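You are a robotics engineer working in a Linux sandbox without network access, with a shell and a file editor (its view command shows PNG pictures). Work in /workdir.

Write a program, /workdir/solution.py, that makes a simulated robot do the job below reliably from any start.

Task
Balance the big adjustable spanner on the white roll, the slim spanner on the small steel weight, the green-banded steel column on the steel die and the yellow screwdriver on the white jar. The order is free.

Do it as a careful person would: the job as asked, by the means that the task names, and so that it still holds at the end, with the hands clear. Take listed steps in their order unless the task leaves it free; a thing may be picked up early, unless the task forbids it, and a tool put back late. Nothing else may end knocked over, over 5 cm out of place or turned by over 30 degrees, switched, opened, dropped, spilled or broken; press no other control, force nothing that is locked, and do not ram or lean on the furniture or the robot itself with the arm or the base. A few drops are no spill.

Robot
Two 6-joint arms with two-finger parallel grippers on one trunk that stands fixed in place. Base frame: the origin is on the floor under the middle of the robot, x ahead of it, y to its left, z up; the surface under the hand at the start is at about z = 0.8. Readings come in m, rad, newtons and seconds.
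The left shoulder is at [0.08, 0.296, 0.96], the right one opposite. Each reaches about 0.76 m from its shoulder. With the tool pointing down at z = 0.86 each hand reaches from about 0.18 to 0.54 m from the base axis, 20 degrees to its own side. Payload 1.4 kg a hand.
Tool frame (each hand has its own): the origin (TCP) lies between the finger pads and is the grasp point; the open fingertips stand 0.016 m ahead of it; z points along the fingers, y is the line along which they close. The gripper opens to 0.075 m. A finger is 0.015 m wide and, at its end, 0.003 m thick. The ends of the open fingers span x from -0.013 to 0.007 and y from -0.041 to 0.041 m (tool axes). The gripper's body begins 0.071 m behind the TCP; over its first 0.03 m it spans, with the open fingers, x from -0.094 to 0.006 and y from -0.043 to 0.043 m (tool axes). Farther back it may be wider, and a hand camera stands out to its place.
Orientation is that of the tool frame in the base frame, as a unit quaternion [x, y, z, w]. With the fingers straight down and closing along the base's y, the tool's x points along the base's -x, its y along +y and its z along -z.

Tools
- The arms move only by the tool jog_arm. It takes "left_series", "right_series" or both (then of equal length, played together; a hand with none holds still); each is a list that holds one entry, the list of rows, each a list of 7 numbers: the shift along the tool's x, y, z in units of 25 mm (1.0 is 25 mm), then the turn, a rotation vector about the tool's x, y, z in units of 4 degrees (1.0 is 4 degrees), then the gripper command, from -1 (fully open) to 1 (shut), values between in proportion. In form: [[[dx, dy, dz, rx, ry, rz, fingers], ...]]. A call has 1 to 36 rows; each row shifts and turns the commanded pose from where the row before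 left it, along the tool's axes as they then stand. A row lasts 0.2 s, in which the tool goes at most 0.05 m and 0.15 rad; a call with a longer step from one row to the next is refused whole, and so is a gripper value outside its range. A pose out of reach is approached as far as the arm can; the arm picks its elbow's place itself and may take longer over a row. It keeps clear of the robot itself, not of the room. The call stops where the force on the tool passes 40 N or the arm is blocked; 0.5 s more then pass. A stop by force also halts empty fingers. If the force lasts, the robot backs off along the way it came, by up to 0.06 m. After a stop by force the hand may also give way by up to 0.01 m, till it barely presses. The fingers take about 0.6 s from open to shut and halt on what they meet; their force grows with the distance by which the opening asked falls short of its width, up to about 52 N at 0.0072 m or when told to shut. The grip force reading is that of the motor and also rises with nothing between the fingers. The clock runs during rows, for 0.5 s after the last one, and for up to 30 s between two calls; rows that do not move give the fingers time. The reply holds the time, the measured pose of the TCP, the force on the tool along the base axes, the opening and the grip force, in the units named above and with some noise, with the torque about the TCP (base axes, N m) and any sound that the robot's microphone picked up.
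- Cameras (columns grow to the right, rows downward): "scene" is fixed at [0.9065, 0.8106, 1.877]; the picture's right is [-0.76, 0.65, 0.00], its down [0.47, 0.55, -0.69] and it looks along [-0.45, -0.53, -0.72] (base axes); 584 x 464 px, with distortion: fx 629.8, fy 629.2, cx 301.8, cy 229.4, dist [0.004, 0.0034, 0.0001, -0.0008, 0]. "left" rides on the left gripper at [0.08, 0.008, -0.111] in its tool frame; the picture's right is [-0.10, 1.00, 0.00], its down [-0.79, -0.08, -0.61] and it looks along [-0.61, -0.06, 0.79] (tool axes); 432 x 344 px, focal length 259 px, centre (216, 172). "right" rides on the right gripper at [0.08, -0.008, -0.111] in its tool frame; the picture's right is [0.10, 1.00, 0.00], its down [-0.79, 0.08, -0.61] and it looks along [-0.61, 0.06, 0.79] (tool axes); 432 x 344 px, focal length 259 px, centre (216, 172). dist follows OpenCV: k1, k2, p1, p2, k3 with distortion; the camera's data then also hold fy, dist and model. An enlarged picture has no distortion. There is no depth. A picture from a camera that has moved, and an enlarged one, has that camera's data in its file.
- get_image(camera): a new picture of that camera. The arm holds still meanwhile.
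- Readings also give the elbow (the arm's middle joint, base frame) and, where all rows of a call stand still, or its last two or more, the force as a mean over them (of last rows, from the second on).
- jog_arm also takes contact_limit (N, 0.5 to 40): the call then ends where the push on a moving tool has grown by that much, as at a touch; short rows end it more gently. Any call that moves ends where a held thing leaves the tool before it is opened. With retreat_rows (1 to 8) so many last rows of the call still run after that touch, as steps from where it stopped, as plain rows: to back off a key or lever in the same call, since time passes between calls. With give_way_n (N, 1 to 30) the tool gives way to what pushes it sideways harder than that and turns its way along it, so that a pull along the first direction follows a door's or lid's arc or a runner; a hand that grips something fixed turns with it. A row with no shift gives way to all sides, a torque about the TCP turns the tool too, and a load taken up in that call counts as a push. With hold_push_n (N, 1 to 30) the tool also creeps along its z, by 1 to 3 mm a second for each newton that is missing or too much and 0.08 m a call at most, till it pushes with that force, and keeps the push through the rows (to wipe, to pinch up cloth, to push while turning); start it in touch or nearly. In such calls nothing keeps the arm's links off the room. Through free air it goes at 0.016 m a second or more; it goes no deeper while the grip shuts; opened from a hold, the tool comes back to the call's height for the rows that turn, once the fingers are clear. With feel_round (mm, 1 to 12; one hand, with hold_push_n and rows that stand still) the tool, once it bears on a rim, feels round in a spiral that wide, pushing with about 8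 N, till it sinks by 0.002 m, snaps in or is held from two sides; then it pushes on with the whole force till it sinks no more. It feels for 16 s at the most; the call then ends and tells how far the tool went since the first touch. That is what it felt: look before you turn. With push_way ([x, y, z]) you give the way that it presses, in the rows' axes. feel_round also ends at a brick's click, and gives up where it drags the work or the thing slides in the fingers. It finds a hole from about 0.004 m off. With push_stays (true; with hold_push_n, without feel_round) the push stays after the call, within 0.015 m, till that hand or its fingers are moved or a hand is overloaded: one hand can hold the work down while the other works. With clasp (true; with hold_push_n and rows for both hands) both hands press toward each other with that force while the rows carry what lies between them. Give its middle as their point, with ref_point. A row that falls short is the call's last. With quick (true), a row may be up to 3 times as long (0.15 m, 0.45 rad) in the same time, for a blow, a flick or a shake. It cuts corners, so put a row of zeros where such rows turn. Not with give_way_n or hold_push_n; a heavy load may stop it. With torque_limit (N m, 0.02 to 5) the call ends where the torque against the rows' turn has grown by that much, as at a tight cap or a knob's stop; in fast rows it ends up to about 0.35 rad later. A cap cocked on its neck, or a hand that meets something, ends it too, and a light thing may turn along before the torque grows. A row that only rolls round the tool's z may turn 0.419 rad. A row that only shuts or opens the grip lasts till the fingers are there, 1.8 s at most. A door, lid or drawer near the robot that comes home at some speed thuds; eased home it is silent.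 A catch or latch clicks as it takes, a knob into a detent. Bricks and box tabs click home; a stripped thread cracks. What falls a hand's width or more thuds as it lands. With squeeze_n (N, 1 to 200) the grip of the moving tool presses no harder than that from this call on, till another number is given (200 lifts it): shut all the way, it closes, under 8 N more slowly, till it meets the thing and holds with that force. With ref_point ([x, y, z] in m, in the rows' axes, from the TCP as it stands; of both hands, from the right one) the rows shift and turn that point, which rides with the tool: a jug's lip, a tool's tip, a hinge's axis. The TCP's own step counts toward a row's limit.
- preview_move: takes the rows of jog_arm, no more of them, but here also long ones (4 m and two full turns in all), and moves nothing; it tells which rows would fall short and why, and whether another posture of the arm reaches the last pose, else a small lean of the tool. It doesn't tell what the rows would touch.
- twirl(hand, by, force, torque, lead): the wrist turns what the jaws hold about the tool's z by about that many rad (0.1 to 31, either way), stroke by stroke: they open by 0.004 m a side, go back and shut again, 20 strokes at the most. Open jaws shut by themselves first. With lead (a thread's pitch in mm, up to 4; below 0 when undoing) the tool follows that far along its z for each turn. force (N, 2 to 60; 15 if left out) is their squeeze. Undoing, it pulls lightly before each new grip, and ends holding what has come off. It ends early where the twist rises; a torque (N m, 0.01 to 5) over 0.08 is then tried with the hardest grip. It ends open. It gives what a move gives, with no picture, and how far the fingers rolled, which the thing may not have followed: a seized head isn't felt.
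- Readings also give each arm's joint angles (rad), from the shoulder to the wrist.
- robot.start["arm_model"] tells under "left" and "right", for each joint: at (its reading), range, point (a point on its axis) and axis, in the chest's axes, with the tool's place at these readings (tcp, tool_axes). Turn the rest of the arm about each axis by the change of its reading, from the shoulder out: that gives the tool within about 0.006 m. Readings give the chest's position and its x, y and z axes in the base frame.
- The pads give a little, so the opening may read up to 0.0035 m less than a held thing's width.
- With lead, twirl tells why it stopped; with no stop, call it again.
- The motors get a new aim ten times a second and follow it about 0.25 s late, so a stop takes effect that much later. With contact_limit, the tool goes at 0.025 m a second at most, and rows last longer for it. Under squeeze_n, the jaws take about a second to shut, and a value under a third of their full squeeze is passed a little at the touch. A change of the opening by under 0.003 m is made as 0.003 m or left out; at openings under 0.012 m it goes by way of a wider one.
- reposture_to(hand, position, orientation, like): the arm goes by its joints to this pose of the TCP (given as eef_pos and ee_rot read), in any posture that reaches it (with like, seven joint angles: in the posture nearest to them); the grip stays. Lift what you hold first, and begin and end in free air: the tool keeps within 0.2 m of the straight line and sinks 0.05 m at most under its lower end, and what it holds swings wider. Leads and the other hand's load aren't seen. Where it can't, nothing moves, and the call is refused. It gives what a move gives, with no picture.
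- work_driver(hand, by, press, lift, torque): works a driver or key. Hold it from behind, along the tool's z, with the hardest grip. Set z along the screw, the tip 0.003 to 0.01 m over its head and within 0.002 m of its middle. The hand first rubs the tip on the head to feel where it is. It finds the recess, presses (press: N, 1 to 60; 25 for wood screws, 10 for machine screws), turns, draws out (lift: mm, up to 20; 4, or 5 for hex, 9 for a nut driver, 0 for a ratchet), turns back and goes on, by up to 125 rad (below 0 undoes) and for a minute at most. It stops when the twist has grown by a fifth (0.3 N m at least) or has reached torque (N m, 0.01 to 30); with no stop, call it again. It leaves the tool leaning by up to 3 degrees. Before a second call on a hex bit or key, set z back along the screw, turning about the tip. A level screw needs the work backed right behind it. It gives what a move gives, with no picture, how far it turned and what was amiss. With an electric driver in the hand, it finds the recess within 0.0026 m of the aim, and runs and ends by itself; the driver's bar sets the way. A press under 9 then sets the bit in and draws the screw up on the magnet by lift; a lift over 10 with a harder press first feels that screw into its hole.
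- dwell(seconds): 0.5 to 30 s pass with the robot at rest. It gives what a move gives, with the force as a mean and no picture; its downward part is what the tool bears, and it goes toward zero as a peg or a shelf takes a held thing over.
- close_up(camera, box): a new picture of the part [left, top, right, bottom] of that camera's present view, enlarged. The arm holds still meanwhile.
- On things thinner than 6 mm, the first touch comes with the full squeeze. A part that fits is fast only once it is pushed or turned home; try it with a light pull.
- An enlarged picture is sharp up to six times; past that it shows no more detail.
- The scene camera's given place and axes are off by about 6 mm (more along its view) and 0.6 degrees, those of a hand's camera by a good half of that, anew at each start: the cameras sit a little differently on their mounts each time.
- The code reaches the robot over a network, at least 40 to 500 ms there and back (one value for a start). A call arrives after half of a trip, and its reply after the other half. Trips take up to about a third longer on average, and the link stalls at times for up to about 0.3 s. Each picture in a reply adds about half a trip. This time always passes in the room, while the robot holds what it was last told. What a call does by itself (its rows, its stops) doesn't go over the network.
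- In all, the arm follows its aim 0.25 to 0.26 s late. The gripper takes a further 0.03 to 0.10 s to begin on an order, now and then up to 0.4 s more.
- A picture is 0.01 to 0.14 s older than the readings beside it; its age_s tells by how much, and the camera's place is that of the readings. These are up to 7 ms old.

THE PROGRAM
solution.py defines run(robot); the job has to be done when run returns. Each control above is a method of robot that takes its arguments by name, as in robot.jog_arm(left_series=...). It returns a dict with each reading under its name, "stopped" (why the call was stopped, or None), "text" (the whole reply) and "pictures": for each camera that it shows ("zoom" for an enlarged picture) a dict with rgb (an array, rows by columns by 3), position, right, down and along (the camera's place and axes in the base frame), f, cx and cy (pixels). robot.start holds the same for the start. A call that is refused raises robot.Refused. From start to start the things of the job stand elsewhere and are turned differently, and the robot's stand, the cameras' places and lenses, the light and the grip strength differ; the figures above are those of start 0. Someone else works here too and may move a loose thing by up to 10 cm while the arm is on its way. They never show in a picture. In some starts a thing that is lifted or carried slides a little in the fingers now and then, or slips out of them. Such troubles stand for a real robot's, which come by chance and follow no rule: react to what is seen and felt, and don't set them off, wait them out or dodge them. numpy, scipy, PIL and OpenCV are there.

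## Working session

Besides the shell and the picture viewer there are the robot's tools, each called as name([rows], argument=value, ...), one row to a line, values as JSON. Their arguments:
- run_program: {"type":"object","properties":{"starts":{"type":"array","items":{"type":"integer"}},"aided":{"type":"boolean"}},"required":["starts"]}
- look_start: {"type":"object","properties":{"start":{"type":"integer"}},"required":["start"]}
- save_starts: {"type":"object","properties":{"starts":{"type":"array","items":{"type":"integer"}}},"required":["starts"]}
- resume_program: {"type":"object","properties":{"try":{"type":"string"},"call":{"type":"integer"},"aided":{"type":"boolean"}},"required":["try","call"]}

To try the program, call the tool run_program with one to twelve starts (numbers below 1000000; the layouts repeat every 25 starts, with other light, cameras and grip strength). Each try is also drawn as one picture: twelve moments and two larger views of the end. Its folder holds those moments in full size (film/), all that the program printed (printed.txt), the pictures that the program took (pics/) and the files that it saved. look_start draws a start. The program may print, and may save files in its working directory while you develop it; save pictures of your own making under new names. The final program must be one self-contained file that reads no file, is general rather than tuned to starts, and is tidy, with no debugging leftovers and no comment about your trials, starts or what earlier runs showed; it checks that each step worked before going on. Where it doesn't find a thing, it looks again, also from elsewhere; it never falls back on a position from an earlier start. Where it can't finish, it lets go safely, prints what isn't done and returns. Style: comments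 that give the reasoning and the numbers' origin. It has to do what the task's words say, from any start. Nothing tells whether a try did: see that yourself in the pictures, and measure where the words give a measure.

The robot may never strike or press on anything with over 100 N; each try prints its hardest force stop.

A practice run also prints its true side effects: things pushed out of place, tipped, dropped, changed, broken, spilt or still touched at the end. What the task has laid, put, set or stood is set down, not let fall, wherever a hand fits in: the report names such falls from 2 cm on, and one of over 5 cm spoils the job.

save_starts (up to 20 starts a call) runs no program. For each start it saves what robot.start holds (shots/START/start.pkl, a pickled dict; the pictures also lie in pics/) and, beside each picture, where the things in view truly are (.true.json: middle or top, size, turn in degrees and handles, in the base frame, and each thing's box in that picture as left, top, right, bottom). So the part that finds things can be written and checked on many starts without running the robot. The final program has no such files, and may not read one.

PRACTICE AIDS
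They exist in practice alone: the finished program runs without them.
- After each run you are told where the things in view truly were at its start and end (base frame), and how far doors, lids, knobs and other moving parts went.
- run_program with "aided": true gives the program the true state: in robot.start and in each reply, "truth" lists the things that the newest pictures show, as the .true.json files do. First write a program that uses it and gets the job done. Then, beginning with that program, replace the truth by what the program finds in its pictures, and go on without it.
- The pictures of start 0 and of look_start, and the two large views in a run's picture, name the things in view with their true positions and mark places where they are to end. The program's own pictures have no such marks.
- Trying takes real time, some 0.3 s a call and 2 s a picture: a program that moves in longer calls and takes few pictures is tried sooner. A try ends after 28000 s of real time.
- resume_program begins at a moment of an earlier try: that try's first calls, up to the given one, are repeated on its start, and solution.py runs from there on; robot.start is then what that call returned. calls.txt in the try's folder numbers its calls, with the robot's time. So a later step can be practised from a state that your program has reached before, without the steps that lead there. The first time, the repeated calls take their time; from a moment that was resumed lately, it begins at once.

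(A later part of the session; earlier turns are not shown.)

View /workdir/runs/028_start217/film.png

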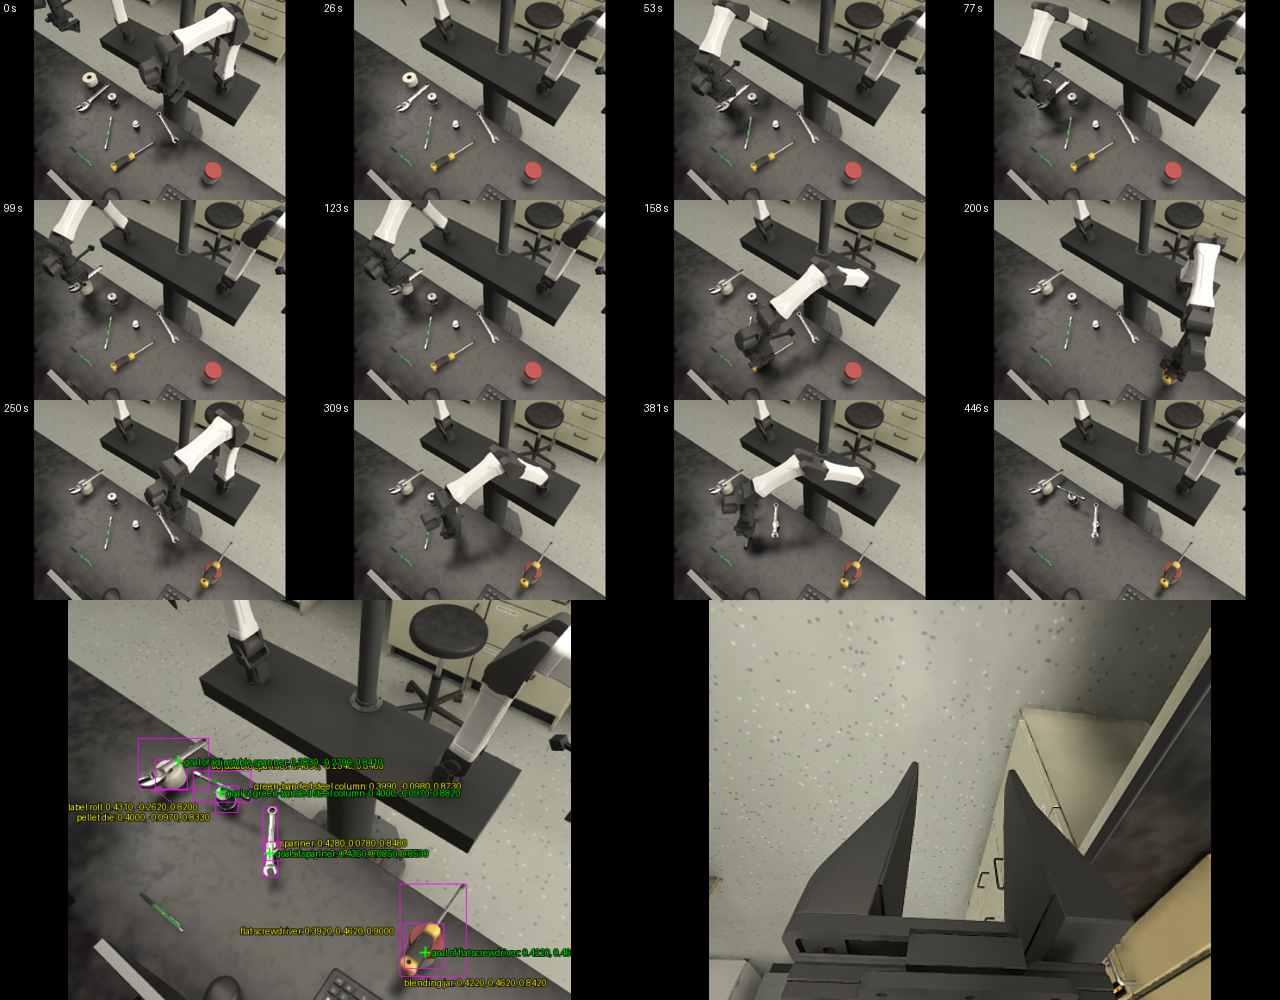

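View /workdir/runs/028_start219/film.png

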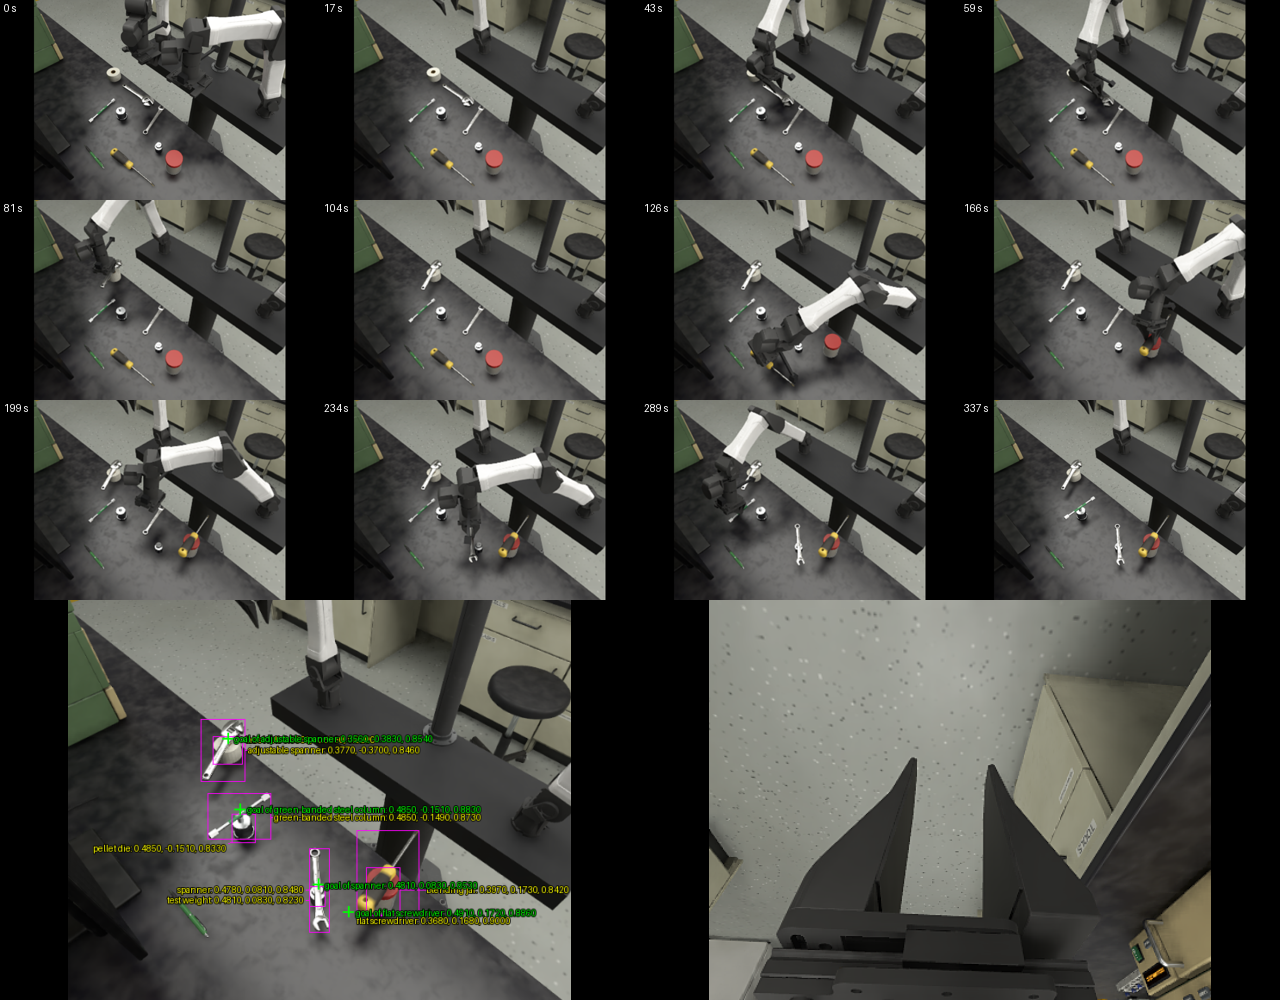

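```bash
cd /workdir && cmp solution.py runs/028_start217/solution.py && echo "identical to the tried program"
```

```text
identical to the tried program
```

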